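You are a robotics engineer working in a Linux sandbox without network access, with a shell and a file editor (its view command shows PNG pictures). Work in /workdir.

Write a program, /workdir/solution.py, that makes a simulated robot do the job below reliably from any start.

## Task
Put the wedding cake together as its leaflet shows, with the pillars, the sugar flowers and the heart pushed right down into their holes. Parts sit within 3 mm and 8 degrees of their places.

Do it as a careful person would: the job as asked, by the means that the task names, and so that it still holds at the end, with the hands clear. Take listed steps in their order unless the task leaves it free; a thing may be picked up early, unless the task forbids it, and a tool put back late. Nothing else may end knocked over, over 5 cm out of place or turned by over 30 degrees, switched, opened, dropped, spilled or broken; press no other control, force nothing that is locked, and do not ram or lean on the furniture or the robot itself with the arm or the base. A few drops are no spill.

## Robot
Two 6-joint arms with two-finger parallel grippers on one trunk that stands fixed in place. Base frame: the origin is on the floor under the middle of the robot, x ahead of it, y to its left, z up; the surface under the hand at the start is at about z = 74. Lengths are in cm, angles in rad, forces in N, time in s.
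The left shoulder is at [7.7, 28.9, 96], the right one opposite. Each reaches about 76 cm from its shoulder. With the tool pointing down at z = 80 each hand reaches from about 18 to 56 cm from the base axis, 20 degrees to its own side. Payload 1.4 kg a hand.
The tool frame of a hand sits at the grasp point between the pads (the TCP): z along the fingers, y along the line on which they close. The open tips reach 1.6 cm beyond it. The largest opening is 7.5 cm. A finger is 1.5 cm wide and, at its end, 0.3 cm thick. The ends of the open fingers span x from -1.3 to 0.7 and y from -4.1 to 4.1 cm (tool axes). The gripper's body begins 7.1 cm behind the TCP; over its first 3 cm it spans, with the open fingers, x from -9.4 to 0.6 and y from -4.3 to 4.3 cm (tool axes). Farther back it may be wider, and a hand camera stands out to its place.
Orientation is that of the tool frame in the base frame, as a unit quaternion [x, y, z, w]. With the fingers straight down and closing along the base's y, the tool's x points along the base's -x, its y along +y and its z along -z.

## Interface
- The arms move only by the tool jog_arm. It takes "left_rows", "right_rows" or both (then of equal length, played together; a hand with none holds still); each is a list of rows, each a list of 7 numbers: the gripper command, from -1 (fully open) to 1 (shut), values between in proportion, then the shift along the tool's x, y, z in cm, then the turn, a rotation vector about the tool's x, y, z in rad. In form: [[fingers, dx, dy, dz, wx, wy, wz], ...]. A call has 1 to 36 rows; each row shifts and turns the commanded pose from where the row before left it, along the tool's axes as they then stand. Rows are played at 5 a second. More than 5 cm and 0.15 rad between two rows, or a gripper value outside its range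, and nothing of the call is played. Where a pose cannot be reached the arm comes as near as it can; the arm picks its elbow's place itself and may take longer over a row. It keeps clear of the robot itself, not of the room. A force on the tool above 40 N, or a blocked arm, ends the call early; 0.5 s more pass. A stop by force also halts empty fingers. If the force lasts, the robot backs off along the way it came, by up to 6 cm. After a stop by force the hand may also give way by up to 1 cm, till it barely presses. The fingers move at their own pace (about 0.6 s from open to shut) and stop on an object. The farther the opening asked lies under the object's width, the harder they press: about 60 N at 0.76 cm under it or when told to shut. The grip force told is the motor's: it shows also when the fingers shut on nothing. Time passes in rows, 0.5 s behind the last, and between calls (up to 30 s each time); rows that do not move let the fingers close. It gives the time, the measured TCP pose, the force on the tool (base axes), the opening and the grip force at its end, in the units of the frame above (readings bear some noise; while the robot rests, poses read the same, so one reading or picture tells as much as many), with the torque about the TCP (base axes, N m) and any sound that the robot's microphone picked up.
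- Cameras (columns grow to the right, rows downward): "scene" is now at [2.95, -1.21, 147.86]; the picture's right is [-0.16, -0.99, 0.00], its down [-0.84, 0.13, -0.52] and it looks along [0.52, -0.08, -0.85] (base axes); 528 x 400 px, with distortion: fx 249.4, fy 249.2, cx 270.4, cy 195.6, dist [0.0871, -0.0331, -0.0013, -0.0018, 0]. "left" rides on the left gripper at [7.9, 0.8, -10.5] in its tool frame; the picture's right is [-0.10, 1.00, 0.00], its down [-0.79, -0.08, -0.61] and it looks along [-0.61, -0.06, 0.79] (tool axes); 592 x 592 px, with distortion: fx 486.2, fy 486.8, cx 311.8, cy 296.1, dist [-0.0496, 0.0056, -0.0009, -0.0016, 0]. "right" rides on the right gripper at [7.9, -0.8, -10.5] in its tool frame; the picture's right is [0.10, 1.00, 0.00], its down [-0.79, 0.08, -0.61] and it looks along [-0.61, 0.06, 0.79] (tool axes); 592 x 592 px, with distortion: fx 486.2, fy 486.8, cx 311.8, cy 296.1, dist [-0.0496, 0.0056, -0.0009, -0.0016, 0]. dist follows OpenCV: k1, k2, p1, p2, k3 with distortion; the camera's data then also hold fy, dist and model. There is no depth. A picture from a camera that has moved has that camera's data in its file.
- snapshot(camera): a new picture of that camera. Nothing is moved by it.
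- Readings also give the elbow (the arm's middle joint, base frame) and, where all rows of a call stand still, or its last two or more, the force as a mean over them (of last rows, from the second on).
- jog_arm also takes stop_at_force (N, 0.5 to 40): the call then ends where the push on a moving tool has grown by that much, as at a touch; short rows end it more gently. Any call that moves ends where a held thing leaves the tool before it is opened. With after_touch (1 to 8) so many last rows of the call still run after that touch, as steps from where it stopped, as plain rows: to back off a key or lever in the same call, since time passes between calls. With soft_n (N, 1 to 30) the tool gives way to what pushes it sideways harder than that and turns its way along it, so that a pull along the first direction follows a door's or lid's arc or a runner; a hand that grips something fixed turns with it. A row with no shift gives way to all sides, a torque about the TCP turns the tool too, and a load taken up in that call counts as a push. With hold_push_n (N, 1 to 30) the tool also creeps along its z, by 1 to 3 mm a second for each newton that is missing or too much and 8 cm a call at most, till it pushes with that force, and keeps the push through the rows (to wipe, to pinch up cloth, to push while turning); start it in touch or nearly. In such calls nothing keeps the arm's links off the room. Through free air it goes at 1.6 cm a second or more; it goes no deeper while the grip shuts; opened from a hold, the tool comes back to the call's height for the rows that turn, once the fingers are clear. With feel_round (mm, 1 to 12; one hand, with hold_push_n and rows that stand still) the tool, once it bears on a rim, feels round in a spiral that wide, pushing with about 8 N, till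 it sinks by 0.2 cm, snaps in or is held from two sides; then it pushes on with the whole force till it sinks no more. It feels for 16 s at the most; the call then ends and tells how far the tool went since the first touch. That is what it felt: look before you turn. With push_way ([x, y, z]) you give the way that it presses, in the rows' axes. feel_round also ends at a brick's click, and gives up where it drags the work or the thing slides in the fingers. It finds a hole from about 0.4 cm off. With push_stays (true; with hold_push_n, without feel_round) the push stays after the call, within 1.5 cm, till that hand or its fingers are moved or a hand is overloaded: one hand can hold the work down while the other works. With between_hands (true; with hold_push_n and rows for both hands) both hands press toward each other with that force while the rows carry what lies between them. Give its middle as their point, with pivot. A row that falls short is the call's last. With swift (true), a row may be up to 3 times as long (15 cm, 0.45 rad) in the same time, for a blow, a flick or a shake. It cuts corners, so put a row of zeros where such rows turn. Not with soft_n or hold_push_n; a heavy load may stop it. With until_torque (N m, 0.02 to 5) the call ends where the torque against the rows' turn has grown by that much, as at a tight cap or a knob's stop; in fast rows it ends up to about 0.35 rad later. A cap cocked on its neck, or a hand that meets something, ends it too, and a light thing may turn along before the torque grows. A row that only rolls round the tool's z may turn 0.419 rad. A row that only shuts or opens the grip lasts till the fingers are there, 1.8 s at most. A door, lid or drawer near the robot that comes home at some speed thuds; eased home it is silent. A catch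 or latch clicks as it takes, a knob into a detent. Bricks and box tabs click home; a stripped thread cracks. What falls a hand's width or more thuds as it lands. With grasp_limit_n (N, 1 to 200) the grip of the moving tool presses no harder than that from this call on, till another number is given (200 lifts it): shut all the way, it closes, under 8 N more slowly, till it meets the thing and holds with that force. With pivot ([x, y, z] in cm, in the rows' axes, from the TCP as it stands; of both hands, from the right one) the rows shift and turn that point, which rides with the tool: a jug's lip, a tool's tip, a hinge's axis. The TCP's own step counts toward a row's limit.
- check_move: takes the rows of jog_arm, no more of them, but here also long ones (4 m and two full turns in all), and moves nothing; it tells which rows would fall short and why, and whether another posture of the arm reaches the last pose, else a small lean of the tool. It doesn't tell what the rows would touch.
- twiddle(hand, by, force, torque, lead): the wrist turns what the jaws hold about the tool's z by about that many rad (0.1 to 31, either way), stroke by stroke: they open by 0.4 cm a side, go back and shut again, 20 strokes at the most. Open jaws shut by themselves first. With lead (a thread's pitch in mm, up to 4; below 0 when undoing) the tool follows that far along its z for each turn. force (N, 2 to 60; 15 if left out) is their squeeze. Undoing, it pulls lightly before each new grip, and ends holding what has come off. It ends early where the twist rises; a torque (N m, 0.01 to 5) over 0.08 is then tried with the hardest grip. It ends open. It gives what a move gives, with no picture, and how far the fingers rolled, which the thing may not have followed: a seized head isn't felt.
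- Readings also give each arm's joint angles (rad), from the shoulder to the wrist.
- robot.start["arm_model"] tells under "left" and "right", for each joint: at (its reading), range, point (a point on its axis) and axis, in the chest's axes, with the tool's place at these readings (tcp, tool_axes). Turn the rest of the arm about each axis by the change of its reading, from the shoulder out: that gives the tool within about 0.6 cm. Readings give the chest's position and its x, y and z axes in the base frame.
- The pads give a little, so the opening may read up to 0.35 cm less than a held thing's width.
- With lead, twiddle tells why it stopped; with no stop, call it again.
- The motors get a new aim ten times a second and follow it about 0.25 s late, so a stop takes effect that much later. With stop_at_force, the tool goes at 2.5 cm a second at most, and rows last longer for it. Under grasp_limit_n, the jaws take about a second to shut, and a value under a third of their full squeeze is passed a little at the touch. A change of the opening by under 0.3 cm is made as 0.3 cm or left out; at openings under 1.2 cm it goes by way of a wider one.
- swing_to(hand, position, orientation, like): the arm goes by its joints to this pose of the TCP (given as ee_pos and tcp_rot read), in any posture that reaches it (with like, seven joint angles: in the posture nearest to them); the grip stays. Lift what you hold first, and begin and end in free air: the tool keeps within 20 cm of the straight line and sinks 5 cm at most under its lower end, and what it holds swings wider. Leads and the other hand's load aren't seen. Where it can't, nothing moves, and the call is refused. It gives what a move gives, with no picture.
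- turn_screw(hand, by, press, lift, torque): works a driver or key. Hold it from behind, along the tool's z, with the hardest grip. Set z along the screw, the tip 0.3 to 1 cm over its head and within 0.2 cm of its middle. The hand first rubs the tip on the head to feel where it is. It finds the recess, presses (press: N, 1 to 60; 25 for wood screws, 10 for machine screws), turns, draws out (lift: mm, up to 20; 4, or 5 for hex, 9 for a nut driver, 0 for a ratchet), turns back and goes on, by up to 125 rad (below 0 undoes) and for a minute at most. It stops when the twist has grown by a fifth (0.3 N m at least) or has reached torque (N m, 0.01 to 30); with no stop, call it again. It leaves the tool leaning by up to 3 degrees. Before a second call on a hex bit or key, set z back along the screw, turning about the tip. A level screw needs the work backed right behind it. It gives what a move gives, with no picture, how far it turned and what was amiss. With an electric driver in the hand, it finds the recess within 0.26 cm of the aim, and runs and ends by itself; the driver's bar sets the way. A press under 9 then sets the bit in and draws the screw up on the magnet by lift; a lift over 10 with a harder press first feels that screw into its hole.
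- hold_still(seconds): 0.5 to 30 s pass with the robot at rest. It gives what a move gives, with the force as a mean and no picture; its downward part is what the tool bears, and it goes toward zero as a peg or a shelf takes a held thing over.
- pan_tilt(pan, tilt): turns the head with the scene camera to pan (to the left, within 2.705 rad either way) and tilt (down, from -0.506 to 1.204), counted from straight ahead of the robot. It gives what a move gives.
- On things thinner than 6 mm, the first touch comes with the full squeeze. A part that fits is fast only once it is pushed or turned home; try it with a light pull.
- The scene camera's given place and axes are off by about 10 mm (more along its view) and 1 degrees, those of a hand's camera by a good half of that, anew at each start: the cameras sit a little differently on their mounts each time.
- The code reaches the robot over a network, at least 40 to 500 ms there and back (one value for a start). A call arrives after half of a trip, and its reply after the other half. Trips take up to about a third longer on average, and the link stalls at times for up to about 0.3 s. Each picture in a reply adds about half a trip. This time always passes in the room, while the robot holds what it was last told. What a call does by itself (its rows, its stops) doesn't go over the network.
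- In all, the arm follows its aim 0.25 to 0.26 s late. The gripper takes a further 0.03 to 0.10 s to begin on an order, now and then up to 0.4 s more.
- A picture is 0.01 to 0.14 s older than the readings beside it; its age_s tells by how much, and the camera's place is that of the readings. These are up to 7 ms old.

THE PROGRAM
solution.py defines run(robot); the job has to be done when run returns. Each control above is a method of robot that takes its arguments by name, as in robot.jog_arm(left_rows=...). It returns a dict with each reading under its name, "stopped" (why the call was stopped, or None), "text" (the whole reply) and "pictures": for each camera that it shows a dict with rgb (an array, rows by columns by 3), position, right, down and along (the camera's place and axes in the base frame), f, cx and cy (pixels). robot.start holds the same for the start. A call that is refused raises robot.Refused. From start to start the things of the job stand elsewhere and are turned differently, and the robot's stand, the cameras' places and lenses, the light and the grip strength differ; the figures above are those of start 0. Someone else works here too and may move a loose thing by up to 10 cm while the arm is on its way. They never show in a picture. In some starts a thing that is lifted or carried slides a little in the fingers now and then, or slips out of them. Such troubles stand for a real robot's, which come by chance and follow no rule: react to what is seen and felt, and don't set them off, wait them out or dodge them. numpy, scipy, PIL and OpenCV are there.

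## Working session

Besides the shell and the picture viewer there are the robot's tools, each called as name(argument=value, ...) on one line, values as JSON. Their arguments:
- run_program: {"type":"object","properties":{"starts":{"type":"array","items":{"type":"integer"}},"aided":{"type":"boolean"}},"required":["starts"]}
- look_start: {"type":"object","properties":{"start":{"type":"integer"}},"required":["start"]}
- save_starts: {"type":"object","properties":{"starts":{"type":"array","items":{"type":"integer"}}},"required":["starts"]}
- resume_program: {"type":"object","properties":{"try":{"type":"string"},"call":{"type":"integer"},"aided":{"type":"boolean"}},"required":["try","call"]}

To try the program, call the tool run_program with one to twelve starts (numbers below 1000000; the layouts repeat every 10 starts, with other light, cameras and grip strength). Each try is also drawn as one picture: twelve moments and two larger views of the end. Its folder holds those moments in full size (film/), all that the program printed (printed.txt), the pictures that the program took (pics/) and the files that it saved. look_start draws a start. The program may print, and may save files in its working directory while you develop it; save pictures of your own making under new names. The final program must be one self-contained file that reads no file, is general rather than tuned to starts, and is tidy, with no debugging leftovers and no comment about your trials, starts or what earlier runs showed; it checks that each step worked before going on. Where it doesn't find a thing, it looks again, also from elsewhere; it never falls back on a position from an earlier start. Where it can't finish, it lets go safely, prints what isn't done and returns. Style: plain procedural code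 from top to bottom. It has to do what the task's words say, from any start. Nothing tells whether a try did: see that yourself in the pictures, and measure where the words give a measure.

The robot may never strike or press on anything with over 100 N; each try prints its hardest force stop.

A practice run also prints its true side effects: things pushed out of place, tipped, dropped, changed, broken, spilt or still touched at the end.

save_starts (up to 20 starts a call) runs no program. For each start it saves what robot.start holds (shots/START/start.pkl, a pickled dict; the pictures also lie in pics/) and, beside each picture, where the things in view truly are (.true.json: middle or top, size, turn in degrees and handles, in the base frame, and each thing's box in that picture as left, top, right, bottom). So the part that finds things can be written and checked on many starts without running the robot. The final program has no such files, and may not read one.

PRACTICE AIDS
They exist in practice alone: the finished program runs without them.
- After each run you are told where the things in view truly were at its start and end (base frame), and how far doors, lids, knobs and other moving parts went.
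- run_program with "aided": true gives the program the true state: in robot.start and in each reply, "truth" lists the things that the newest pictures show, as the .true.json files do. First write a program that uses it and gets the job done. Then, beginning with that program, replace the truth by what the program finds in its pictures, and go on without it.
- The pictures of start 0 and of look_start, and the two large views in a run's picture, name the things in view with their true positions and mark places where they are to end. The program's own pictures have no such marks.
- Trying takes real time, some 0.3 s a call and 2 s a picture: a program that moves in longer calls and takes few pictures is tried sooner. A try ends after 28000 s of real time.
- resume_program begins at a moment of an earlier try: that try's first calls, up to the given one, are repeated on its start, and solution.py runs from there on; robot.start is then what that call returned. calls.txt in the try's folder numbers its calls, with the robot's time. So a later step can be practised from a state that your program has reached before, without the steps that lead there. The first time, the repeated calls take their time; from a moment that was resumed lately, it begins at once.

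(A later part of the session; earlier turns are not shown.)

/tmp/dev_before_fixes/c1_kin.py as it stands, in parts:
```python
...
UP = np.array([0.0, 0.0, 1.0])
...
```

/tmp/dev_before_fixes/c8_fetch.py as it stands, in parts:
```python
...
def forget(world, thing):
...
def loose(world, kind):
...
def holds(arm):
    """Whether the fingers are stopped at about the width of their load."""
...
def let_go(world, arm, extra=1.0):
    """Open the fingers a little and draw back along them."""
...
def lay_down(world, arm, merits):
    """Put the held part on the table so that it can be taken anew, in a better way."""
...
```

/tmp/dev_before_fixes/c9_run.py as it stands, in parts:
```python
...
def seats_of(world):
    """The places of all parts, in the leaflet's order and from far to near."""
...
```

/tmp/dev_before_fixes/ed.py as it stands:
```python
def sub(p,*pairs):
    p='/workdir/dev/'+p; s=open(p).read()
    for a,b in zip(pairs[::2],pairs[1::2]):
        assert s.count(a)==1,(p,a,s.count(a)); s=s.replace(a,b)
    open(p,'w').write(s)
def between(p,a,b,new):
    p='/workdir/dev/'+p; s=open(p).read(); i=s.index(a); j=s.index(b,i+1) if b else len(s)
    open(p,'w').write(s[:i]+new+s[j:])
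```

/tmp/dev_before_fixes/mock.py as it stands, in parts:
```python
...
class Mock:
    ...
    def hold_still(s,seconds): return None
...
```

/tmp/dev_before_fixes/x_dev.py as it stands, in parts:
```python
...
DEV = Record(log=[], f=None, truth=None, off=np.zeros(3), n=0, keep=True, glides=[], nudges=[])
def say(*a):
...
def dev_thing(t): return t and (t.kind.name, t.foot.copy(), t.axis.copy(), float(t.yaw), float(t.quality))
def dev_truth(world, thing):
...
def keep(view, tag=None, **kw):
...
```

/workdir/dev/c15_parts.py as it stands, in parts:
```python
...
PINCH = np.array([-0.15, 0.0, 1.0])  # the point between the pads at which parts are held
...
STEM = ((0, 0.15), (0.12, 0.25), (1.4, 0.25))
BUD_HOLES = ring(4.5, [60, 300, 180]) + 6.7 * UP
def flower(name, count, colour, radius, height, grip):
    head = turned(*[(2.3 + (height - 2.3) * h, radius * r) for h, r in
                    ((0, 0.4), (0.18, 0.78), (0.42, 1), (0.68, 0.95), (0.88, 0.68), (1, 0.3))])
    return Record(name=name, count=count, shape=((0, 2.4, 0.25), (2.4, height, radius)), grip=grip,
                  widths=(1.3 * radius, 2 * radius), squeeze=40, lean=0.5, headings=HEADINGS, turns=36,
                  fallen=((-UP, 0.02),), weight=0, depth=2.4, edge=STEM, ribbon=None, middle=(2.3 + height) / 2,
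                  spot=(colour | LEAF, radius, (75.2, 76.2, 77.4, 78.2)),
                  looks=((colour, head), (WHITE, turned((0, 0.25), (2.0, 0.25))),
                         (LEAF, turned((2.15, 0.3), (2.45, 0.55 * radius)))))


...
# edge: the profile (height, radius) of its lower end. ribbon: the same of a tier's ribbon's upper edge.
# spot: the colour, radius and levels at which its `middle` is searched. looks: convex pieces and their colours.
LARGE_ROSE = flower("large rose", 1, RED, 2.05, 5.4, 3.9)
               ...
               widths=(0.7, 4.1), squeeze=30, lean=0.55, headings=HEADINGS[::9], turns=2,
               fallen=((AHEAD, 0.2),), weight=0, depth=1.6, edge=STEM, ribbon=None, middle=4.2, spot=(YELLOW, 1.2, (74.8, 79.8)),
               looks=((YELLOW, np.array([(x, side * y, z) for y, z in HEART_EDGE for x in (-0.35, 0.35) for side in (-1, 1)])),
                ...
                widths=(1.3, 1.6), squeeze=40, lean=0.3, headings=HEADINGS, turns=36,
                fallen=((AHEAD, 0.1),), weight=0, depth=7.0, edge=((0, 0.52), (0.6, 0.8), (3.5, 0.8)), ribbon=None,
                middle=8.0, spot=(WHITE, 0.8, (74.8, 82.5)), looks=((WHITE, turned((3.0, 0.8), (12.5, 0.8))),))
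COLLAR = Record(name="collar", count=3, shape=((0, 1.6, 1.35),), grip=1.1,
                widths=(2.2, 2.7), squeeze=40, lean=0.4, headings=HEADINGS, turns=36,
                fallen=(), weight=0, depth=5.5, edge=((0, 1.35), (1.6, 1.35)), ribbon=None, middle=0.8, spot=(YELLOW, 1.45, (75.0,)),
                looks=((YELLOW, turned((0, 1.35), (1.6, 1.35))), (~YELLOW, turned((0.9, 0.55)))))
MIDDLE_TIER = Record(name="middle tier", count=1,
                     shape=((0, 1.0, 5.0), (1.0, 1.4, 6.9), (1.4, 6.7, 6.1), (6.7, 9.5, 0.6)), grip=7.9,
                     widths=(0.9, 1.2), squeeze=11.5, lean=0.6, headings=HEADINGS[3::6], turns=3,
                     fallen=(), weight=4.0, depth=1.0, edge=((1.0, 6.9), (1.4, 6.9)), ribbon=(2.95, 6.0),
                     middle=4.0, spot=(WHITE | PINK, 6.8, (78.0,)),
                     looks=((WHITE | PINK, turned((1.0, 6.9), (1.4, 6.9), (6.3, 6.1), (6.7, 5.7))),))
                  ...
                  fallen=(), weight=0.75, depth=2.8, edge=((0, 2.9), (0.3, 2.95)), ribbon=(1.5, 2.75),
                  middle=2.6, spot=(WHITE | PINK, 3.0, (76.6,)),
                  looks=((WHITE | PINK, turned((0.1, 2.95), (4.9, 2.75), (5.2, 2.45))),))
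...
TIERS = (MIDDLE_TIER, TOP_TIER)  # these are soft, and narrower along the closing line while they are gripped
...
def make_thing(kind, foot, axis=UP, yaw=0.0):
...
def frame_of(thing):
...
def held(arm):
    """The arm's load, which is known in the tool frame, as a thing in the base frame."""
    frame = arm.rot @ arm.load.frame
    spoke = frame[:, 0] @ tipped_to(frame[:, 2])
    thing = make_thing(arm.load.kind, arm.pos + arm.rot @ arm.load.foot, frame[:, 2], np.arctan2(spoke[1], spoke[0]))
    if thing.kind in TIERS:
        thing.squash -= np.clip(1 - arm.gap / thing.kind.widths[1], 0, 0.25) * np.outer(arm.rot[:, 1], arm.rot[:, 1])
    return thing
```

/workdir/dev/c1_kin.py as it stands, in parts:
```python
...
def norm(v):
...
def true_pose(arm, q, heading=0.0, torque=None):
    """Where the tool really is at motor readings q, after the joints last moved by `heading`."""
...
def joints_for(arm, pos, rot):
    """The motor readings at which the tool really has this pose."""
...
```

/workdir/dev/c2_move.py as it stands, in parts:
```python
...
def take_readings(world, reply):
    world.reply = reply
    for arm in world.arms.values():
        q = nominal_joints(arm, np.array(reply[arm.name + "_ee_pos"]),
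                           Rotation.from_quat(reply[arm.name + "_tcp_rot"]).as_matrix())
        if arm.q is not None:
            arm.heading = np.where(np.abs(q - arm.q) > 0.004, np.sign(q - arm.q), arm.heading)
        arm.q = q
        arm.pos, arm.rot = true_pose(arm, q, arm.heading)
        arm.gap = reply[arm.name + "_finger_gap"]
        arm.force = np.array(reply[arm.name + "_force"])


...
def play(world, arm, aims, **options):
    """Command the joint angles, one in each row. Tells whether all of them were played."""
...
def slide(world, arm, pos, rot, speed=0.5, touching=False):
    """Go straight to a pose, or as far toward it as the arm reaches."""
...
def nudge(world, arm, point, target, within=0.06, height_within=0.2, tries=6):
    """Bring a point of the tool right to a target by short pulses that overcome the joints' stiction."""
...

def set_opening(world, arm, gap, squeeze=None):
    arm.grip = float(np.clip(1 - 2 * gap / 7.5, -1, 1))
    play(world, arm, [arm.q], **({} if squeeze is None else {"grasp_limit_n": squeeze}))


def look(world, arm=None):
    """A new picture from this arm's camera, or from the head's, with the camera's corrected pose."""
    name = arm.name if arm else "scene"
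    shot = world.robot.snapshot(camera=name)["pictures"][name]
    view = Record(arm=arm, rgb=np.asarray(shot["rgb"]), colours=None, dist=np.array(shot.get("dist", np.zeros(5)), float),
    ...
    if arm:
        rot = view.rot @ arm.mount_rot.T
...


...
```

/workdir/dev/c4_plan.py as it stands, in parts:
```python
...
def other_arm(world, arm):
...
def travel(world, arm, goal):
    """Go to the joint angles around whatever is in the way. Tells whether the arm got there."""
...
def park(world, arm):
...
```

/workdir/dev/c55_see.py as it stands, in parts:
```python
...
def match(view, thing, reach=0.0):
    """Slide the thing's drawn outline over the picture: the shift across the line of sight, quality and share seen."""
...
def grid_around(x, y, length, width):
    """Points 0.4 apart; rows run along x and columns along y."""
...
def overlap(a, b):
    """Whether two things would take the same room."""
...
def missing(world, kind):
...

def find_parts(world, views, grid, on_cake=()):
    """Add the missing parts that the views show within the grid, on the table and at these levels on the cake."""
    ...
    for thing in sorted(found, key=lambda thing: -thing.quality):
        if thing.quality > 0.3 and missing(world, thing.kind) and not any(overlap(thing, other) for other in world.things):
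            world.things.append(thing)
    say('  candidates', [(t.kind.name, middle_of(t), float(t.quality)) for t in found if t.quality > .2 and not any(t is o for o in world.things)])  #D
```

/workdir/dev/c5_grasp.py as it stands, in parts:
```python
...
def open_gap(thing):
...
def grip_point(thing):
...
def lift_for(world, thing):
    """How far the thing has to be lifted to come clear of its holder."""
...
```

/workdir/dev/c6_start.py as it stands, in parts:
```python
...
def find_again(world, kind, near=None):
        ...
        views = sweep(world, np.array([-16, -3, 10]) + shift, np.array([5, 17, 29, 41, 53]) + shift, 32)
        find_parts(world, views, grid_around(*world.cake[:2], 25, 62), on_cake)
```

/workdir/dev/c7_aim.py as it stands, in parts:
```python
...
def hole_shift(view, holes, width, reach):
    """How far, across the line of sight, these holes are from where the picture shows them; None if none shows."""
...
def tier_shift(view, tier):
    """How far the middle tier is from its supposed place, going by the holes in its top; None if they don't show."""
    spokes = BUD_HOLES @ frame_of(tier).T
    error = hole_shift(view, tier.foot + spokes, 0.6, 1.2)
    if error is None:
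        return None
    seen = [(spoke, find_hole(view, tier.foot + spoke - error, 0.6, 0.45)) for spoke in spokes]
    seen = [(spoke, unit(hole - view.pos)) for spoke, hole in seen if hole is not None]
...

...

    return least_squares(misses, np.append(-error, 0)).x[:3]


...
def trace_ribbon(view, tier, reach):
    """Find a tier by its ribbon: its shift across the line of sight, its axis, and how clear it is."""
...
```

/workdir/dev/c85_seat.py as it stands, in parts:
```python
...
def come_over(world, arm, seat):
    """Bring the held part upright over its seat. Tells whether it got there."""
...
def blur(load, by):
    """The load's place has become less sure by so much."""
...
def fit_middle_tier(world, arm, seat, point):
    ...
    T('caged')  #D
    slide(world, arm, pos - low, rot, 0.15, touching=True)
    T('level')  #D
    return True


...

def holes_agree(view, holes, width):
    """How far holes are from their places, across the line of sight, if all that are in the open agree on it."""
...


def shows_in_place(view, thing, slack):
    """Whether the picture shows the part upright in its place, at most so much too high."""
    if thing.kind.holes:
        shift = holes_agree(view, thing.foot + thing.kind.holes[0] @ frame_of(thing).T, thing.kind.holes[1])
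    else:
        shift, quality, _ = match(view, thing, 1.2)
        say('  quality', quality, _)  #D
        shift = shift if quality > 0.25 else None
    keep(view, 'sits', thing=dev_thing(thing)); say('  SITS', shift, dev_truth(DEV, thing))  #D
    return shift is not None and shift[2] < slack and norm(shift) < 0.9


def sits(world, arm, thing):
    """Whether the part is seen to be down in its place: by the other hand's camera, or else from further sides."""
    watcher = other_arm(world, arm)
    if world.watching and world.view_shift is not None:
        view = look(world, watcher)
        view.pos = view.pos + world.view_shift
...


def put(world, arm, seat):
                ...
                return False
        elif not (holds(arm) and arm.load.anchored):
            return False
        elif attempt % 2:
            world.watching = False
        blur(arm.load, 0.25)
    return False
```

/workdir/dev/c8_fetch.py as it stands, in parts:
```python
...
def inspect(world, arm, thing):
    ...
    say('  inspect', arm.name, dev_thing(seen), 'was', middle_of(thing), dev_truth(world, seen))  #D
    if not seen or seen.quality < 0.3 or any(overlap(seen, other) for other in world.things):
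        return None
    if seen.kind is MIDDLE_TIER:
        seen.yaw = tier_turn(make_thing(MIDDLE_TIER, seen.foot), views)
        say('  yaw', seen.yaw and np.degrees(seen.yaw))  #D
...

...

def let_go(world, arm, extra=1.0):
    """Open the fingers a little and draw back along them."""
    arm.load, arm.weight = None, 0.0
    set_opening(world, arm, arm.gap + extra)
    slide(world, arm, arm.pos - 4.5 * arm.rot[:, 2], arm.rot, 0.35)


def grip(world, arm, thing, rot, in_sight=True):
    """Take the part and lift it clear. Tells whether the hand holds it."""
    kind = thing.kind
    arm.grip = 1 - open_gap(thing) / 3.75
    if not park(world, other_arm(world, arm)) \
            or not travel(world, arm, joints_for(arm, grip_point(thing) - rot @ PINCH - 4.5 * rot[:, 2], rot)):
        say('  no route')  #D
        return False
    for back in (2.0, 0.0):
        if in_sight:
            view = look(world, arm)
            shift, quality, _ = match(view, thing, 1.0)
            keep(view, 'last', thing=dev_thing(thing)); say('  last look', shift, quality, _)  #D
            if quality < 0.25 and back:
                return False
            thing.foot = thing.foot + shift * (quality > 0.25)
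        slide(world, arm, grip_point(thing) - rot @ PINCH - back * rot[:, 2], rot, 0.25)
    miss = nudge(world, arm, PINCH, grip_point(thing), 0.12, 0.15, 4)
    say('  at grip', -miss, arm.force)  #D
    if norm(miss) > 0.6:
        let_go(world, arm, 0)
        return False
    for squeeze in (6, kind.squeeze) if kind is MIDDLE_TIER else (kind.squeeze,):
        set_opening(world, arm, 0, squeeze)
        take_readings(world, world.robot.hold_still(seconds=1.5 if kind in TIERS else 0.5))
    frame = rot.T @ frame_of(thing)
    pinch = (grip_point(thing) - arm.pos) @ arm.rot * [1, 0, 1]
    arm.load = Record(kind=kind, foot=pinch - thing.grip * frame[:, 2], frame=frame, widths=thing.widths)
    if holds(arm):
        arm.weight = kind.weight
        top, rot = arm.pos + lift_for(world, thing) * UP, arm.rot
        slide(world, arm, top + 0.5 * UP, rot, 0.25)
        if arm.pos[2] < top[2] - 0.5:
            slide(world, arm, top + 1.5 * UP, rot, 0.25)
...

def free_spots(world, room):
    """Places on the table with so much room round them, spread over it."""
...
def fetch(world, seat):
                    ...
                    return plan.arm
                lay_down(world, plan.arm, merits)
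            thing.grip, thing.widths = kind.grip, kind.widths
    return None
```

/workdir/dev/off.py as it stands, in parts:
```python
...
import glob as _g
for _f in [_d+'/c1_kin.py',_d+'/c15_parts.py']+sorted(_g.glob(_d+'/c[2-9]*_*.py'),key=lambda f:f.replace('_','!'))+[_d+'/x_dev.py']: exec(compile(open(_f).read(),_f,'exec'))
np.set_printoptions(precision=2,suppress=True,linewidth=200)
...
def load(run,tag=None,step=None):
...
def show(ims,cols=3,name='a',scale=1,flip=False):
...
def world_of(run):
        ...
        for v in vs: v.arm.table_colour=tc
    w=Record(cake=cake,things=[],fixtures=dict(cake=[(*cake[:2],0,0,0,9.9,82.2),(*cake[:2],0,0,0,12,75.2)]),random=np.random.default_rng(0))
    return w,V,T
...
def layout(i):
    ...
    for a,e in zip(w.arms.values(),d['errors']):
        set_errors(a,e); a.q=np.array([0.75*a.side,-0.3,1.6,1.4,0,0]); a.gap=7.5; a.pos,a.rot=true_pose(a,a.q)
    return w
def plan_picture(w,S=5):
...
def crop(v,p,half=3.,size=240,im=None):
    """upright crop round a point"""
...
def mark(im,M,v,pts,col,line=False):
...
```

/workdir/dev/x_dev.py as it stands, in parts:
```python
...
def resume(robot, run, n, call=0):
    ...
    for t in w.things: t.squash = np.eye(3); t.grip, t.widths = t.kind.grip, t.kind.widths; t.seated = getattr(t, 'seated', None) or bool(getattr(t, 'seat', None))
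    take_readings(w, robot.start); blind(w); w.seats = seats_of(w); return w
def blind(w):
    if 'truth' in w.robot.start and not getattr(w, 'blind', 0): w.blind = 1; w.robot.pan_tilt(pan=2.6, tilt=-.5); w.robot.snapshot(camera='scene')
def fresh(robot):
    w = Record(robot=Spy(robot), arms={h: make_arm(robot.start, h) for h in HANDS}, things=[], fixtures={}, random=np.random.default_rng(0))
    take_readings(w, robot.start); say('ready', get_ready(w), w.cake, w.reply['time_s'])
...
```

```bash
cd /workdir; grep -H '^L' runs/051_*/log.txt | awk '{split($9,a,"/"); if (a[2]>8 || $11>4) print}' | cut -c13-16,29-110; echo; grep -h '^L [34]' runs/051_*/log.txt | awk '$3>=1.95' | sort -k2,2 -k3,3; for r in 050_start54 050_start59; do grep -h '^T\|dent' runs/$r/log.txt | cut -c1-90 | paste - -; done; grep -h '^L [12]' runs/051_*/log.txt | awk '$3>1.68 && $3<1.86' | sort -k3,3
```

```text
rt55 2.28 0.87/24.0 2.4 0.81/19.4 0.80/19.2 0.80/18.6 0.80/18.9 dent 7
rt55 1.71 0.82/46.5 1.6 0.88/5.8 0.79/36.2 0.68/29.4 0.64/27.0 dent 18
rt56 2.05 1.15/1.3 1.5 0.86/31.8 0.76/25.7 0.72/24.3 0.72/23.1 dent 13
rt58 2.14 0.86/33.0 2.2 0.76/26.4 0.73/25.0 0.72/24.7 0.71/24.0 dent 17

L 3 2.02 1.14/6.6 1.5 1.09/3.5 1.07/2.8 1.06/2.4 1.06/2.2 dent -0
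L 3 2.03 1.14/5.7 1.4 1.09/3.5 1.08/2.3 1.07/2.3 1.07/2.6 dent -0
L 3 2.03 1.14/6.5 1.5 1.09/3.7 1.08/2.3 1.08/2.6 1.08/1.9 dent 2
L 3 2.04 1.14/5.7 1.6 1.10/3.3 1.08/2.6 1.08/1.6 1.08/1.8 dent -0
L 3 2.27 1.01/5.1 2.1 1.01/4.6 1.01/4.7 1.01/4.9 1.01/5.1 dent -0
L 3 2.27 1.08/2.2 2.3 1.08/2.3 1.08/2.1 1.08/1.8 1.08/1.9 dent -0
L 3 2.28 0.87/24.0 2.4 0.81/19.4 0.80/19.2 0.80/18.6 0.80/18.9 dent 7
L 3 2.28 1.16/3.9 1.6 1.13/2.5 1.12/1.6 0.92/43.8 0.95/5.9 dent 0
L 3 2.32 1.03/3.3 2.2 1.03/3.3 1.03/3.0 1.03/3.6 1.03/3.9 dent 0
L 3 2.33 1.14/5.9 1.6 1.10/3.2 1.08/2.7 1.08/2.3 1.07/1.8 dent 0
L 3 2.34 1.14/6.2 1.6 1.10/3.4 1.09/2.9 1.07/3.0 1.07/2.2 dent -0
L 3 2.59 1.07/1.5 2.4 1.07/1.9 1.07/2.3 1.07/2.1 1.07/2.1 dent -0
L 3 2.60 1.03/3.5 2.5 1.03/2.9 1.03/3.3 1.03/3.6 1.03/3.7 dent -0
L 3 2.62 1.03/3.2 2.5 1.03/3.3 1.03/3.4 1.03/3.2 1.03/3.7 dent 1
L 4 2.14 0.86/33.0 2.2 0.76/26.4 0.73/25.0 0.72/24.7 0.71/24.0 dent 17
L 4 2.14 1.07/1.5 2.0 1.07/2.2 1.07/1.8 1.07/1.6 1.07/1.8 dent 1
L 4 2.17 1.14/7.0 1.6 1.08/4.6 1.07/2.5 1.05/3.3 1.05/2.7 dent -0
L 4 2.18 0.96/4.0 2.2 0.98/4.8 0.98/5.2 0.98/4.4 0.98/4.7 dent -0
L 4 2.56 1.02/4.3 2.4 1.02/4.4 1.01/4.0 1.01/4.0 1.01/4.0 dent -0
L 4 2.57 1.06/1.9 2.3 1.06/2.2 1.06/1.7 1.06/1.7 1.06/2.7 dent -0
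L 4 2.57 1.08/2.0 2.5 1.07/2.0 1.07/2.1 1.07/1.6 1.07/2.4 dent -0
L 4 2.58 1.07/2.0 2.4 1.07/2.3 1.07/1.8 1.07/2.5 1.07/2.6 dent 2
T 3.00 0 5 first 2.20 1.15/4.8 last 8.80 0.97/6.1 0.97/5.3	  dent 0.20
T 2.90 0 5 first 2.70 1.04/4.4 last 9.20 1.04/3.6 1.04/3.6	  dent 0.16
T 2.80 0 5 first 2.70 1.04/4.3 last 9.00 1.04/2.7 1.04/3.1	  dent 0.50
T 1.60 0.89 200 first 0.90 1.08/18.8 last 7.30 0.94/7.9 0.94/7.0	  dent 0.34
T 2.90 0 10 first 2.10 1.12/18.5 last 8.40 0.97/6.7 0.97/7.2	  dent 0.49
T 1.60 0.84 200 first 1.30 1.01/15.4 last 7.90 0.86/28.1 0.97/3.8	  dent 6.95
T 1.60 0.62 200 first 1.10 0.94/24.8 last 7.60 0.79/19.3 0.79/18.3	  dent 7.39
T 3.00 0 5 first 2.00 1.15/5.8 last 6.90 0.94/6.9 0.94/6.9	  dent 0.92
T 2.90 0 5 first 2.10 1.14/5.4 last 7.00 0.91/6.4 0.91/7.1	  dent 2.37
T 2.80 0 5 first 2.60 1.06/2.3 last 7.40 1.06/1.6 1.06/2.5	  dent 2.38
T 1.60 0.87 200 first 0.90 1.06/23.5 last 5.90 0.90/0.0 0.90/0.1	  dent nan
T 2.90 0 10 first 2.20 0.72/8.0 last 7.20 0.58/12.0 0.58/12.1	  dent nan
T 1.60 0.82 200 first 0.90 0.77/1.3 last 5.80 0.77/0.3 0.77/0.2	  dent nan
T 1.60 0.67 200 first 1.20 1.14/0.0 last 6.10 0.70/1.2 0.70/1.4	  dent nan
L 1 1.71 0.82/46.5 1.6 0.88/5.8 0.79/36.2 0.68/29.4 0.64/27.0 dent 18
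L 1 1.78 1.15/4.2 1.2 1.12/2.3 1.10/1.8 1.10/1.8 1.09/1.2 dent 0
L 1 1.78 1.15/5.0 1.3 1.12/2.8 1.10/1.7 1.10/1.2 1.10/1.2 dent -0
L 1 1.82 1.18/2.6 1.3 1.16/1.6 1.15/1.5 1.15/1.0 1.14/0.6 dent 1
L 1 1.83 1.18/2.6 1.6 1.16/1.1 1.14/0.7 1.14/1.1 1.14/0.6 dent -0
L 2 1.85 1.19/2.8 1.3 1.18/1.3 0.98/3.2 1.00/3.4 1.01/4.2 dent 1
```

```bash
cd /workdir; python3 - <<'E'
exec(open('/workdir/dev/ed.py').read())
between('c85_seat.py','def holes_agree','def sits','''def shows_in_place(view, thing, slack):
    """Whether the picture shows the part upright in its place, at most so much too high."""
    if thing.kind.holes:
        holes, width = thing.foot + thing.kind.holes[0] @ frame_of(thing).T, thing.kind.holes[1]
        errors = [hole_shift(view, [hole], width, 1.2) for hole in holes]
        level = all(error is not None for error in errors) and np.ptp(errors, axis=0)[2] < 0.35
        say('  holes', errors)  #D
        shift = -np.mean(errors, 0) if level else None
    else:
        shift, quality, _ = match(view, thing, 1.2)
        say('  quality', quality, _)  #D
        shift = shift if quality > 0.25 else None
    keep(view, 'sits', thing=dev_thing(thing)); say('  SITS', shift, dev_truth(DEV, thing))  #D
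    return shift is not None and shift[2] < slack and norm(shift) < 0.9


''')
sub('c15_parts.py','depth=2.4, edge=STEM, ribbon=None,','depth=2.4, edge=STEM, ribbon=None, holes=None,',
'depth=1.6, edge=STEM, ribbon=None, middle=4.2, spot','depth=1.6, edge=STEM, ribbon=None, holes=None,\n               middle=4.2, spot',
'''(3.5, 0.8)), ribbon=None,
                middle''','''(3.5, 0.8)), ribbon=None,
                holes=([12.5 * UP], 1.05), middle''',
'ribbon=None, middle=0.8, spot','ribbon=None, holes=None,\n                middle=0.8, spot',
'                     middle=4.0,','                     holes=(BUD_HOLES, 0.6), middle=4.0,',
'                  middle=2.6,','                  holes=([5.2 * UP], 0.6), middle=2.6,',
'# spot: the colour','# holes: the places and the width of the holes in its top.\n# spot: the colour')
E
dev/o <<'E'
import io
ims=[]
for s in (41,46,48,49):
    for v in load('045_start%d'%s,'sits',[13,14]):
        t=th(v.thing); DEV.f=io.StringIO(); DEV.keep=False; DEV.truth,DEV.off=v.truth,v.off; r=shows_in_place(v,t,.4); L=DEV.f.getvalue().split('\n')
        print(s,v.step,r,'z%.0f'%(v.pos[2]-t.foot[2]),L[0][8:70],L[1][L[1].find('(T'):])
        if v.step==14 and s!=49: im,M=crop(v,t.foot+3*UP,7,160); mark(im,M,v,t.foot+5.2*UP,(255,0,0)); ims.append(im)
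show(ims[:21],7)
E
```

```text
41 13 False z7 (None None None) (T [.50 .60 .45] tilt 7 yaw -89.00)
41 13 False z19 ([-.33 .04 -.08] [-.48 -.27 -.79] [-.46 -.34 -.76]) (T [.50 .60 .45] tilt 7 yaw -89.00)
41 13 False z19 ([.08 -.55 -.12] [-.34 -.63 -.76] [-.34 -.63 -.77]) (T [.50 .60 .45] tilt 7 yaw -89.00)
41 13 False z20 ([-.44 -1.12 .26] [-.91 -.75 -.37] [-.84 -.59 -.23]) (T [.50 .60 .45] tilt 7 yaw -89.00)
41 13 False z19 ([.30 -.42 .03] [-.09 -.64 -.68] [-.05 -.56 -.71]) (T [.50 .60 .45] tilt 7 yaw -89.00)
41 13 False z18 (None [-.28 -.19 -.79] [-.33 -.21 -.77]) (T [.50 .60 .45] tilt 7 yaw -89.00)
41 13 False z20 ([-.13 -.89 -.04] [-.61 -.73 -.61] [-.63 -.67 -.56]) (T [.50 .60 .45] tilt 7 yaw -89.00)
41 13 False z8 (None None None) (T [.10 -.20 .05] tilt 0 yaw -89.00)
41 14 True z12 ([-.01 .00 -.02]) (T [.00 -.10 -.10] tilt 0 yaw 67.00)
41 14 True z12 ([.04 -.02 .06]) (T [.00 -.10 -.10] tilt 0 yaw 67.00)
41 14 True z14 ([.06 .24 -.08]) (T [.00 -.10 -.10] tilt 0 yaw 67.00)
41 14 True z14 ([-.02 -.08 .08]) (T [.00 -.10 -.10] tilt 0 yaw 67.00)
41 14 True z13 ([.03 .03 .12]) (T [.00 -.10 -.10] tilt 0 yaw 67.00)
41 14 True z13 ([-.16 .14 .13]) (T [.00 -.10 -.10] tilt 0 yaw 67.00)
41 14 True z14 ([-.02 .31 .03]) (T [.00 -.10 -.10] tilt 0 yaw 67.00)
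46 13 False z8 (None None None) (T [-.10 .40 .15] tilt 0 yaw 141.00)
46 13 False z20 ([.02 .22 .44] [.23 -.22 -.19] [-.34 -.34 -.66]) (T [-.10 .40 .15] tilt 0 yaw 141.00)
46 13 False z19 ([-.21 .99 .27] [.07 -.46 .06] [.25 -1.27 -.38]) (T [-.10 .40 .15] tilt 0 yaw 141.00)
46 13 False z20 ([.35 .60 -.25] [-.35 -.38 .18] [-.03 .28 -.43]) (T [-.10 .40 .15] tilt 0 yaw 141.00)
46 13 False z19 ([-.13 .94 .24] [.05 -.56 .07] None) (T [-.10 .40 .15] tilt 0 yaw 141.00)
46 13 False z19 ([-.41 .49 .01] [.12 -.26 -.03] [.22 -.59 -.54]) (T [-.10 .40 .15] tilt 0 yaw 141.00)
46 13 False z20 ([.44 .23 .42] [.17 -.11 -.21] [-.68 -.45 -.50]) (T [-.10 .40 .15] tilt 0 yaw 141.00)
46 13 False z8 (None None None) (T [-.10 .40 .15] tilt 0 yaw 141.00)
46 14 True z15 ([-.04 .15 -.05]) (T [.00 .40 -.10] tilt 0 yaw 37.00)
46 14 True z12 ([.14 -.44 .21]) (T [.00 .40 -.10] tilt 0 yaw 37.00)
46 14 True z13 ([.20 -.04 -.01]) (T [.00 .40 -.10] tilt 0 yaw 37.00)
46 14 True z15 ([-.31 -.40 .02]) (T [.00 .40 -.10] tilt 0 yaw 37.00)
46 14 True z14 ([.27 -.41 .06]) (T [.00 .40 -.10] tilt 0 yaw 37.00)
46 14 True z13 ([.03 -.02 .02]) (T [.00 .40 -.10] tilt 0 yaw 37.00)
46 14 True z12 ([-.03 -.20 .06]) (T [.00 .40 -.10] tilt 0 yaw 37.00)
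48 13 False z8 (None None None) (T [.62 .57 .15] tilt 0 yaw 32.00)
48 13 True z19 ([-.13 .01 -.18] [-.23 -.11 -.49] [-.39 -.02 -.40]) (T [.62 .57 .15] tilt 0 yaw 32.00)
48 13 True z19 ([-.04 -.42 .04] [-.42 -1.03 -.05] [-.34 -.90 -.05]) (T [.62 .57 .15] tilt 0 yaw 32.00)
48 13 False z19 ([-.38 -.53 -.02] [-.41 .15 -1.00] [-.89 -.78 .12]) (T [.62 .57 .15] tilt 0 yaw 32.00)
48 13 True z19 ([.09 -.28 -.18] [.03 -.71 -.43] [-.01 -.45 -.46]) (T [.62 .57 .15] tilt 0 yaw 32.00)
48 13 False z19 ([.03 -.27 -.53] [-.23 -.05 -.41] [-.37 .01 -.33]) (T [.62 .57 .15] tilt 0 yaw 32.00)
48 13 True z19 ([-.09 -.27 -.14] [-.43 -.92 -.22] [-.38 -.82 -.23]) (T [.62 .57 .15] tilt 0 yaw 32.00)
48 13 False z7 (None None None) (T [.62 .57 .15] tilt 0 yaw 32.00)
48 14 True z12 ([.03 .10 .21]) (T [.62 .57 -.10] tilt 0 yaw -141.00)
48 14 True z14 ([.02 -.62 -.26]) (T [.62 .57 -.10] tilt 0 yaw -141.00)
48 14 True z12 ([-.45 .01 -.21]) (T [.62 .57 -.10] tilt 0 yaw -141.00)
48 14 False z14 ([-.78 -.93 -.01]) (T [.62 .57 -.10] tilt 0 yaw -141.00)
48 14 True z13 ([.06 -.61 -.23]) (T [.62 .57 -.10] tilt 0 yaw -141.00)
48 14 True z13 ([-.06 -.09 -.25]) (T [.62 .57 -.10] tilt 0 yaw -141.00)
48 14 True z12 ([-.69 -.14 -.12]) (T [.62 .57 -.10] tilt 0 yaw -141.00)
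49 13 False z6 (None None None) (T [.50 .60 .45] tilt 7 yaw 30.00)
49 13 False z19 (None [-.43 -.12 -.63] [-.48 -.20 -.62]) (T [.50 .60 .45] tilt 7 yaw 30.00)
49 13 False z18 ([.12 -.58 -.05] [-.30 -.70 -.69] [-.27 -.73 -.71]) (T [.50 .60 .45] tilt 7 yaw 30.00)
49 13 False z19 ([-.69 -1.01 .42] None [-.81 -.32 -.06]) (T [.50 .60 .45] tilt 7 yaw 30.00)
49 13 False z18 ([.12 -.84 -.01] [-.36 -.87 -.65] [-.31 -.90 -.65]) (T [.50 .60 .45] tilt 7 yaw 30.00)
49 13 False z19 (None [-.42 -.07 -.72] [-.49 -.13 -.68]) (T [.50 .60 .45] tilt 7 yaw 30.00)
49 13 False z19 ([.03 -.59 -.05] [-.42 -.62 -.68] [-.43 -.69 -.68]) (T [.50 .60 .45] tilt 7 yaw 30.00)
49 13 False z7 (None None None) (T [.50 .80 .45] tilt 7 yaw 30.00)
49 13 False z18 ([-.42 .09 .18] [-.78 -.27 -.64] [-.81 -.42 -.59]) (T [.50 .80 .45] tilt 7 yaw 30.00)
49 13 False z19 ([.21 -.28 .12] [-.13 -.72 -.69] [-.11 -.66 -.77]) (T [.50 .80 .45] tilt 7 yaw 30.00)
49 13 False z19 ([-.46 -.89 .38] [-1.07 -.74 -.26] [-1.01 -.61 -.05]) (T [.50 .80 .45] tilt 7 yaw 30.00)
49 13 False z20 ([.20 -.88 -.00] [-.06 .81 -.35] None) (T [.50 .80 .45] tilt 7 yaw 30.00)
49 13 False z19 ([-.10 .04 -.11] [-.31 -.33 -.98] [-.41 -.28 -.97]) (T [.50 .80 .45] tilt 7 yaw 30.00)
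49 13 False z19 ([-.13 -.72 .07] [-.72 -.91 -.61] [-.76 -.93 -.57]) (T [.50 .80 .45] tilt 7 yaw 30.00)
49 13 False z8 (None None None) (T [-.60 .70 .15] tilt 0 yaw 34.00)
49 13 False z18 ([-1.00 .05 -.85] [.35 -.27 -.25] [.32 -.11 -.21]) (T [-.60 .70 .15] tilt 0 yaw 34.00)
49 13 False z20 ([.34 -.13 .61] [.03 -.95 .07] [.21 -.82 .08]) (T [-.60 .70 .15] tilt 0 yaw 34.00)
49 13 True z19 ([.61 .40 .58] [-.44 -.71 .37] [-.15 -.53 .51]) (T [-.60 .70 .15] tilt 0 yaw 34.00)
49 13 False z18 ([.46 -.54 .53] [.17 -1.22 .03] [.39 -1.03 .01]) (T [-.60 .70 .15] tilt 0 yaw 34.00)
49 13 False z19 ([.78 -.40 .47] [.33 -.57 -.15] [.40 -.36 -.13]) (T [-.60 .70 .15] tilt 0 yaw 34.00)
49 13 True z17 ([.20 .28 .44] [-.26 -.83 .10] [-.12 -.71 .17]) (T [-.60 .70 .15] tilt 0 yaw 34.00)
```

View /workdir/v/a.png

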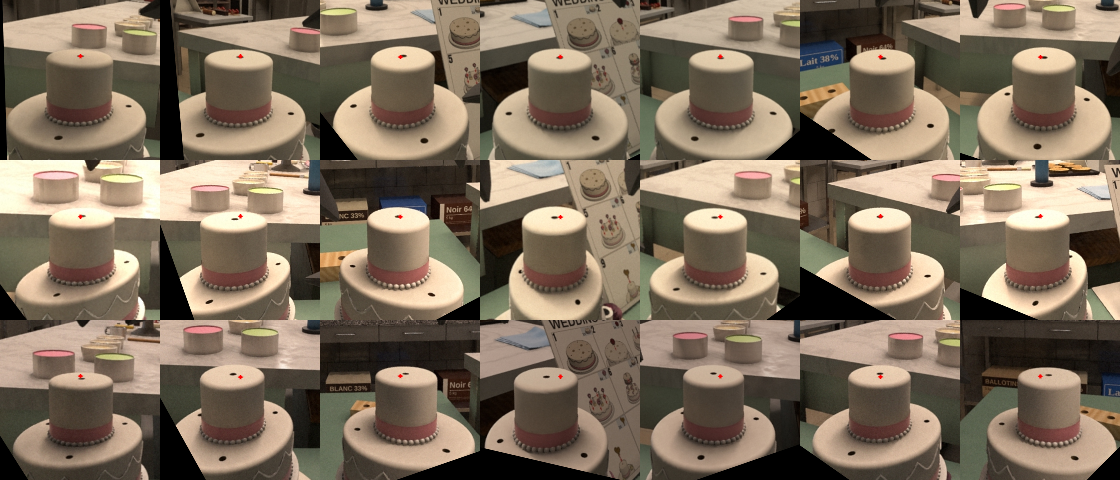

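```bash
cd /workdir; python3 - <<'E'
exec(open('/workdir/dev/ed.py').read())
between('c2_move.py','def set_opening','def look(','''def set_opening(world, arm, gap, **options):
    arm.grip = float(np.clip(1 - gap / 3.75, -1, 1))
    take_readings(world, world.robot.jog_arm(**{arm.name + "_rows": [[arm.grip, 0, 0, 0, 0, 0, 0]]}, **options))


def wait(world, seconds):
    take_readings(world, world.robot.hold_still(seconds=seconds))


''')
sub('c2_move.py','''        arm.gap = reply[arm.name + "_finger_gap"]
''','''        arm.gap, arm.squeeze = reply[arm.name + "_finger_gap"], reply[arm.name + "_grip_force"]
''')
sub('c15_parts.py','np.clip(1 - arm.gap / thing.kind.widths[1], 0, 0.25)','np.clip(1 - (arm.gap + 0.06) / thing.kind.widths[1], 0, 0.25)','squeeze=11.5','squeeze=4')
between('c8_fetch.py','def let_go','def free_spots','''def let_go(world, arm, extra=1.0):
    """Ease off, open the fingers a little and draw back along them."""
    arm.load, arm.weight = None, 0.0
    play(world, arm, [arm.q])
    set_opening(world, arm, arm.gap + extra)
    slide(world, arm, arm.pos - 4.5 * arm.rot[:, 2], arm.rot, 0.35)


def pinch_dowel(world, arm):
    """Shut the fingers on the middle tier's dowel: hard enough to carry it, but so that the cake keeps no dent.

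    A short run-up makes the first touch light, and the fingers open again at once if they press too hard.
    """
    for needed in (5.3, 5.0, 4.7, 4.4, 4.0, 3.5, 2.5):
        set_opening(world, arm, 1.78)
        wait(world, 1.0)
        set_opening(world, arm, 0, grasp_limit_n=MIDDLE_TIER.squeeze + 2 * world.slips)
        forces = [0.0, arm.squeeze]
        log = ['%.2f/%.1f' % (arm.gap, arm.squeeze)]  #D
        while len(forces) < 8 and not (arm.squeeze > 13 and (arm.gap < 0.9 or forces[-2] > 13)):
            wait(world, 0.5)
            forces.append(arm.squeeze)
            log.append('%.2f/%.1f' % (arm.gap, arm.squeeze))  #D
        say('  pinch', *log)  #D
        if arm.squeeze < 13 and np.mean(forces[-2:]) > needed + 0.8 * world.slips:
            return
    set_opening(world, arm, 2.6)


def reach_for(world, arm, thing, rot, in_sight):
    """Bring the open fingers round the part, correcting by the hand's own camera. Tells whether they are there."""
    tried = any(norm(place - grip_point(thing)) < 1 for place, _ in arm.failed)
    for back in (2.0, 0.0):
        if in_sight:
            view = look(world, arm)
            shift, quality, _ = match(view, thing, 1.0)
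            if quality < (0.08 if tried else 0.25) and back:
                keep(view, 'last', thing=dev_thing(thing)); say('  last look FAILS', shift, quality, _)  #D
                return False
            shift = tier_shift(view, thing) if thing.kind is MIDDLE_TIER else shift * (quality > 0.25)
            keep(view, 'last', thing=dev_thing(thing)); say('  last look', shift, quality, _)  #D
            thing.foot = thing.foot + shift
        slide(world, arm, grip_point(thing) - rot @ PINCH - back * rot[:, 2], rot, 0.25)
    miss = nudge(world, arm, PINCH, grip_point(thing), 0.12, 0.15, 4)
    say('  at grip', -miss, arm.force)  #D
    if norm(miss) > 0.6:
        let_go(world, arm, 0)
    return norm(miss) <= 0.6


def grip(world, arm, thing, rot, in_sight=True):
    """Take the part and lift it clear. Tells whether the hand holds it."""
    kind = thing.kind
    arm.grip = 1 - open_gap(thing) / 3.75
    if not (park(world, other_arm(world, arm))
            and travel(world, arm, joints_for(arm, grip_point(thing) - rot @ PINCH - 4.5 * rot[:, 2], rot))
            and reach_for(world, arm, thing, rot, in_sight)):
        say('  not reached')  #D
        return False
    if kind is MIDDLE_TIER:
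        pinch_dowel(world, arm)
    else:
        set_opening(world, arm, 0, grasp_limit_n=kind.squeeze)
        wait(world, 1.5 if kind in TIERS else 0.5)
    frame = rot.T @ frame_of(thing)
    pinch = (grip_point(thing) - arm.pos) @ arm.rot * [1, 0, 1]
    arm.load = Record(kind=kind, foot=pinch - thing.grip * frame[:, 2], frame=frame, widths=thing.widths, rays=[])
    if holds(arm):
        arm.weight = kind.weight
        top, rot = arm.pos + lift_for(world, thing) * UP, arm.rot
        slide(world, arm, top + 0.5 * UP, rot, 0.25)
        if arm.pos[2] < top[2] - 0.5:
            slide(world, arm, top + 1.5 * UP, rot, 0.25)
    keep(look(world, arm), 'lifted'); say('  lifted gap', arm.gap, arm.squeeze, 'lean', np.arctan2(-frame[0, 2], -frame[2, 2]), 'pinch', pinch, dev_truth(world, held(arm)))  #D
    if holds(arm):
        forget(world, thing)
        return True
    world.slips += kind is MIDDLE_TIER and arm.weight > 0 and world.slips < 2
    let_go(world, arm, open_gap(thing) - arm.gap)
    return False


''')
sub('c8_fetch.py','''                lay_down(world, plan.arm, merits)
''','''                lay_down(world, plan.arm, merits)
            else:
                plan.arm.failed.append((grip_point(thing), plan.rot))
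''','''    if not seen or seen.quality < 0.3 or any(overlap(seen, other) for other in world.things):
        return None
''','''    if not seen or seen.quality < 0.3 or any(overlap(seen, other) for other in world.things):
        world.refuted.append(thing)
        return None
''')
sub('c7_aim.py','''"""How far the middle tier is from its supposed place, going by the holes in its top; None if they don't show."""''',
'''"""How far the middle tier is from its supposed place, going by the holes in its top, if they show."""''',
'''    if error is None:
        return None
    seen = [(spoke''','''    if error is None:
        return np.zeros(3)
    seen = [(spoke''',
'''    return least_squares(misses, np.append(-error, 0)).x[:3]
''','''    shift = least_squares(misses, np.append(-error, 0)).x[:3]
    return -error + np.clip(shift + error, -0.5, 0.5)
''')
sub('c55_see.py','def find_parts(world, views, grid, on_cake=()):','def find_parts(world, views, grid, on_cake=(), least=0.3):',
'''        if thing.quality > 0.3 and missing(world, thing.kind) and not any(overlap(thing, other) for other in world.things):
''','''        others = world.things + world.refuted * int(thing.quality < 0.3)
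        if thing.quality > least and missing(world, thing.kind) and not any(overlap(thing, other) for other in others):
''')
sub('c6_start.py','''        find_parts(world, views, grid_around(*world.cake[:2], 25, 62), on_cake)
''','''        find_parts(world, views, grid_around(*world.cake[:2], 25, 62), on_cake, 0.3 if loose(world, kind) else 0.14)
''')
sub('c9_run.py','''                   random=np.random.default_rng(0))''','''                   refuted=[], slips=0, random=np.random.default_rng(0))''')
sub('x_dev.py','things=[], fixtures={}, random','things=[], fixtures={}, refuted=[], slips=0, random',
"    take_readings(w, robot.start); blind(w); w.seats = seats_of(w); return w","    take_readings(w, robot.start); blind(w); w.seats = seats_of(w); upgrade(w); return w",
"    take_readings(w, robot.start); blind(w)\n    for a in w.arms.values(): take_over","    take_readings(w, robot.start); blind(w); upgrade(w)\n    for a in w.arms.values(): take_over",
"def blind(w):","""def upgrade(w):
    for k, v in dict(refuted=[], slips=0).items(): vars(w).setdefault(k, v)
    for a in w.arms.values(): vars(a).setdefault('failed', [])
    return w
def blind(w):""")
sub('off.py',"a.gap=7.5; a.pos,a.rot=true_pose(a,a.q)\n    return w","a.gap=7.5; a.pos,a.rot=true_pose(a,a.q)\n    return upgrade(w)")
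sub('c85_seat.py','''    slide(world, arm, pos - low, rot, 0.15, touching=True)
    T('level')  #D
    return True
''','''    for way in (1.4, 2.0, 2.6):
        slide(world, arm, pos - way * low, rot, 0.15, touching=True)
        view = look(world, other_arm(world, arm))
        view.pos = view.pos + (0 if world.view_shift is None else world.view_shift)
        axis = trace_ribbon(view, make_thing(MIDDLE_TIER, seat.point - 0.9 * UP), 1.2)[1]
        T(('level', axis))  #D
        if axis @ low < 0.05:
            break
    return True
''','''        elif attempt % 2:
            world.watching = False
        blur(arm.load, 0.25)
''','''        else:
            world.watching = False
        blur(arm.load, 0.4)
''','''        elif not (holds(arm) and arm.load.anchored):
            return False
''','''        elif not (holds(arm) and arm.load.anchored) or held(arm).axis[2] < 0.95 and not come_over(world, arm, seat):
            return False
''')
E
cat dev/mock.py | head -40; sed -n 1,60p dev/c3_cal.py
```

```text
# kinematic stand-in for the robot: no pictures, perfect parts
class Mock:
    class Refused(Exception): pass
    calls=0
    def hold_still(s,seconds): return None
def mock(w):
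    g=globals(); w.robot=Mock(); w.reply={'time_s':0.}; w.table=cv2.convexHull(np.float32([[w.cake[0]+a,w.cake[1]+b] for a in (-22,25) for b in (-60,60)]))
    for a in w.arms.values(): a.aim=a.q; a.force=np.zeros(3)
    def play(world,arm,aims,**k):
        assert np.isfinite(aims).all(), 'nan aim'
        world.reply['time_s']+=.2*len(aims)+.8; arm.q=arm.aim=np.clip(aims[-1],JOINT_LOW,JOINT_HIGH); arm.pos,arm.rot=true_pose(arm,arm.q)
        arm.gap=(1-arm.grip)*3.75 if arm.grip<1 else min(arm.gap,.5 if 2.3<arm.gap<2.45 and world.width>2 else world.width); return True
    def look(world,arm):
        world.reply['time_s']+=.5; v=Record(arm=arm,q=arm.q,heading=0.,gap=arm.gap,rgb=np.zeros((592,592,3),np.uint8),colours=None,dist=np.zeros(5),matrix=np.array([[486,0,311.],[0,486,296],[0,0,1]])); place_view(v); return v
    def fit_thing(world,t,views,reach): t.quality=.8; world.width=t.kind.widths[1]; return t
    def trace(view,t,*a): return 0*t.foot,t.axis,.2
    def find_again(*a): raise Exception('find_again')
    g.update(play=play,look=look,fit_thing=fit_thing,match=lambda *a:(np.zeros(3),.8,1.),hole_shift=lambda *a:np.zeros(3),tier_turn=lambda t,v:0.,trace=trace,trace_ribbon=trace,keep=lambda v,*a,**k:v,find_again=find_again,take_readings=lambda *a:None)
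    return w


# ---------------------------------------------------------------- calibrating on the bottom tier

CAKE_TOP, PILLAR_TOP, MIDDLE_TOP, DOWEL_TOP, SUMMIT = 82.2, 87.7, 93.4, 96.2, 98.6

# The bottom tier's holes: six for roses, three for pillars, one for the large rose.
CAKE_HOLES = np.vstack([ring(8.1, [30, 90, 150, 210, 270, 330]), ring(4.6, [0, 120, 240]), [[0, 0, 0]]])
HOLE_WIDTHS = np.array([0.6] * 6 + [1.7] * 3 + [0.6])


def cake_holes(cake):
    return CAKE_HOLES @ turn(2, cake[2]).T + [cake[0], cake[1], CAKE_TOP]


def dark_spots(view):
    """Round dark spots on an even, lighter ground: column, row and area of each."""
    grey = cv2.GaussianBlur(view.rgb.astype(np.float32).mean(2), (0, 0), 0.8)
    ground = cv2.morphologyEx(grey, cv2.MORPH_CLOSE, np.ones((75, 75), np.uint8))
    count, labels, stats, _ = cv2.connectedComponentsWithStats((grey < 0.62 * ground).astype(np.uint8))
    spots = []
    for i in range(1, count):
        x, y, w, h, area = stats[i]
        if area < 15 or max(w, h) > 85 or area < 0.5 * w * h or min(x, y) < 6 \
                or x + w > grey.shape[1] - 6 or y + h > grey.shape[0] - 6:
            continue
        box = np.s_[y - 6:y + h + 6, x - 6:x + w + 6]
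        spot = (labels[box] == i).astype(np.uint8)
        near = cv2.dilate(spot, np.ones((7, 7), np.uint8))
        around = grey[box][cv2.dilate(spot, np.ones((13, 13), np.uint8)) > near]
        level = np.median(around)
        if around.min() < 0.72 * level or level < 45 or grey[box][spot > 0].min() > 0.45 * level:
            continue
        weight = np.clip((0.85 - grey[box] / level) / 0.4, 0, 1) * near
        rows, columns = np.mgrid[box]
        spots.append([(columns * weight).sum() / weight.sum(), (rows * weight).sum() / weight.sum(), weight.sum()])
    return np.array(spots).reshape(-1, 3)


def holes_on_level(view, z, spots=None):
    """The dark spots taken as holes in a level top at height z: pixels, places and widths."""
    spots = dark_spots(view) if spots is None else spots
    if not len(spots):
        return np.zeros((0, 2)), np.zeros((0, 3)), np.zeros(0)
    places = on_level(view, spots[:, :2], z)
    depth = (places - view.pos) @ view.rot[:, 2]
    area = spots[:, 2] * np.abs(depth) ** 3 / abs(view.pos[2] - z) / view.matrix[0, 0] ** 2
    return spots[:, :2], places, 2 * np.sqrt(area / np.pi)


def match_holes(view, holes, widths, reach):
    """Pair the picture's holes with the known ones, which may seem shifted by up to `reach`."""
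    pixels, places, seen_widths = holes_on_level(view, holes[0, 2])
    unlike = 99 * (np.abs(np.log(seen_widths[:, None] / widths)) > 0.4)
    offsets = places[:, None] - holes
    slack = 0.3 + 0.28 * reach
    best, pairs = 0, (pixels[:0], np.zeros(0, int))
    for shift in offsets[norm(offsets) + unlike < reach]:
        misses = norm(offsets - shift) + unlike
        good = misses.min(1) < slack
```

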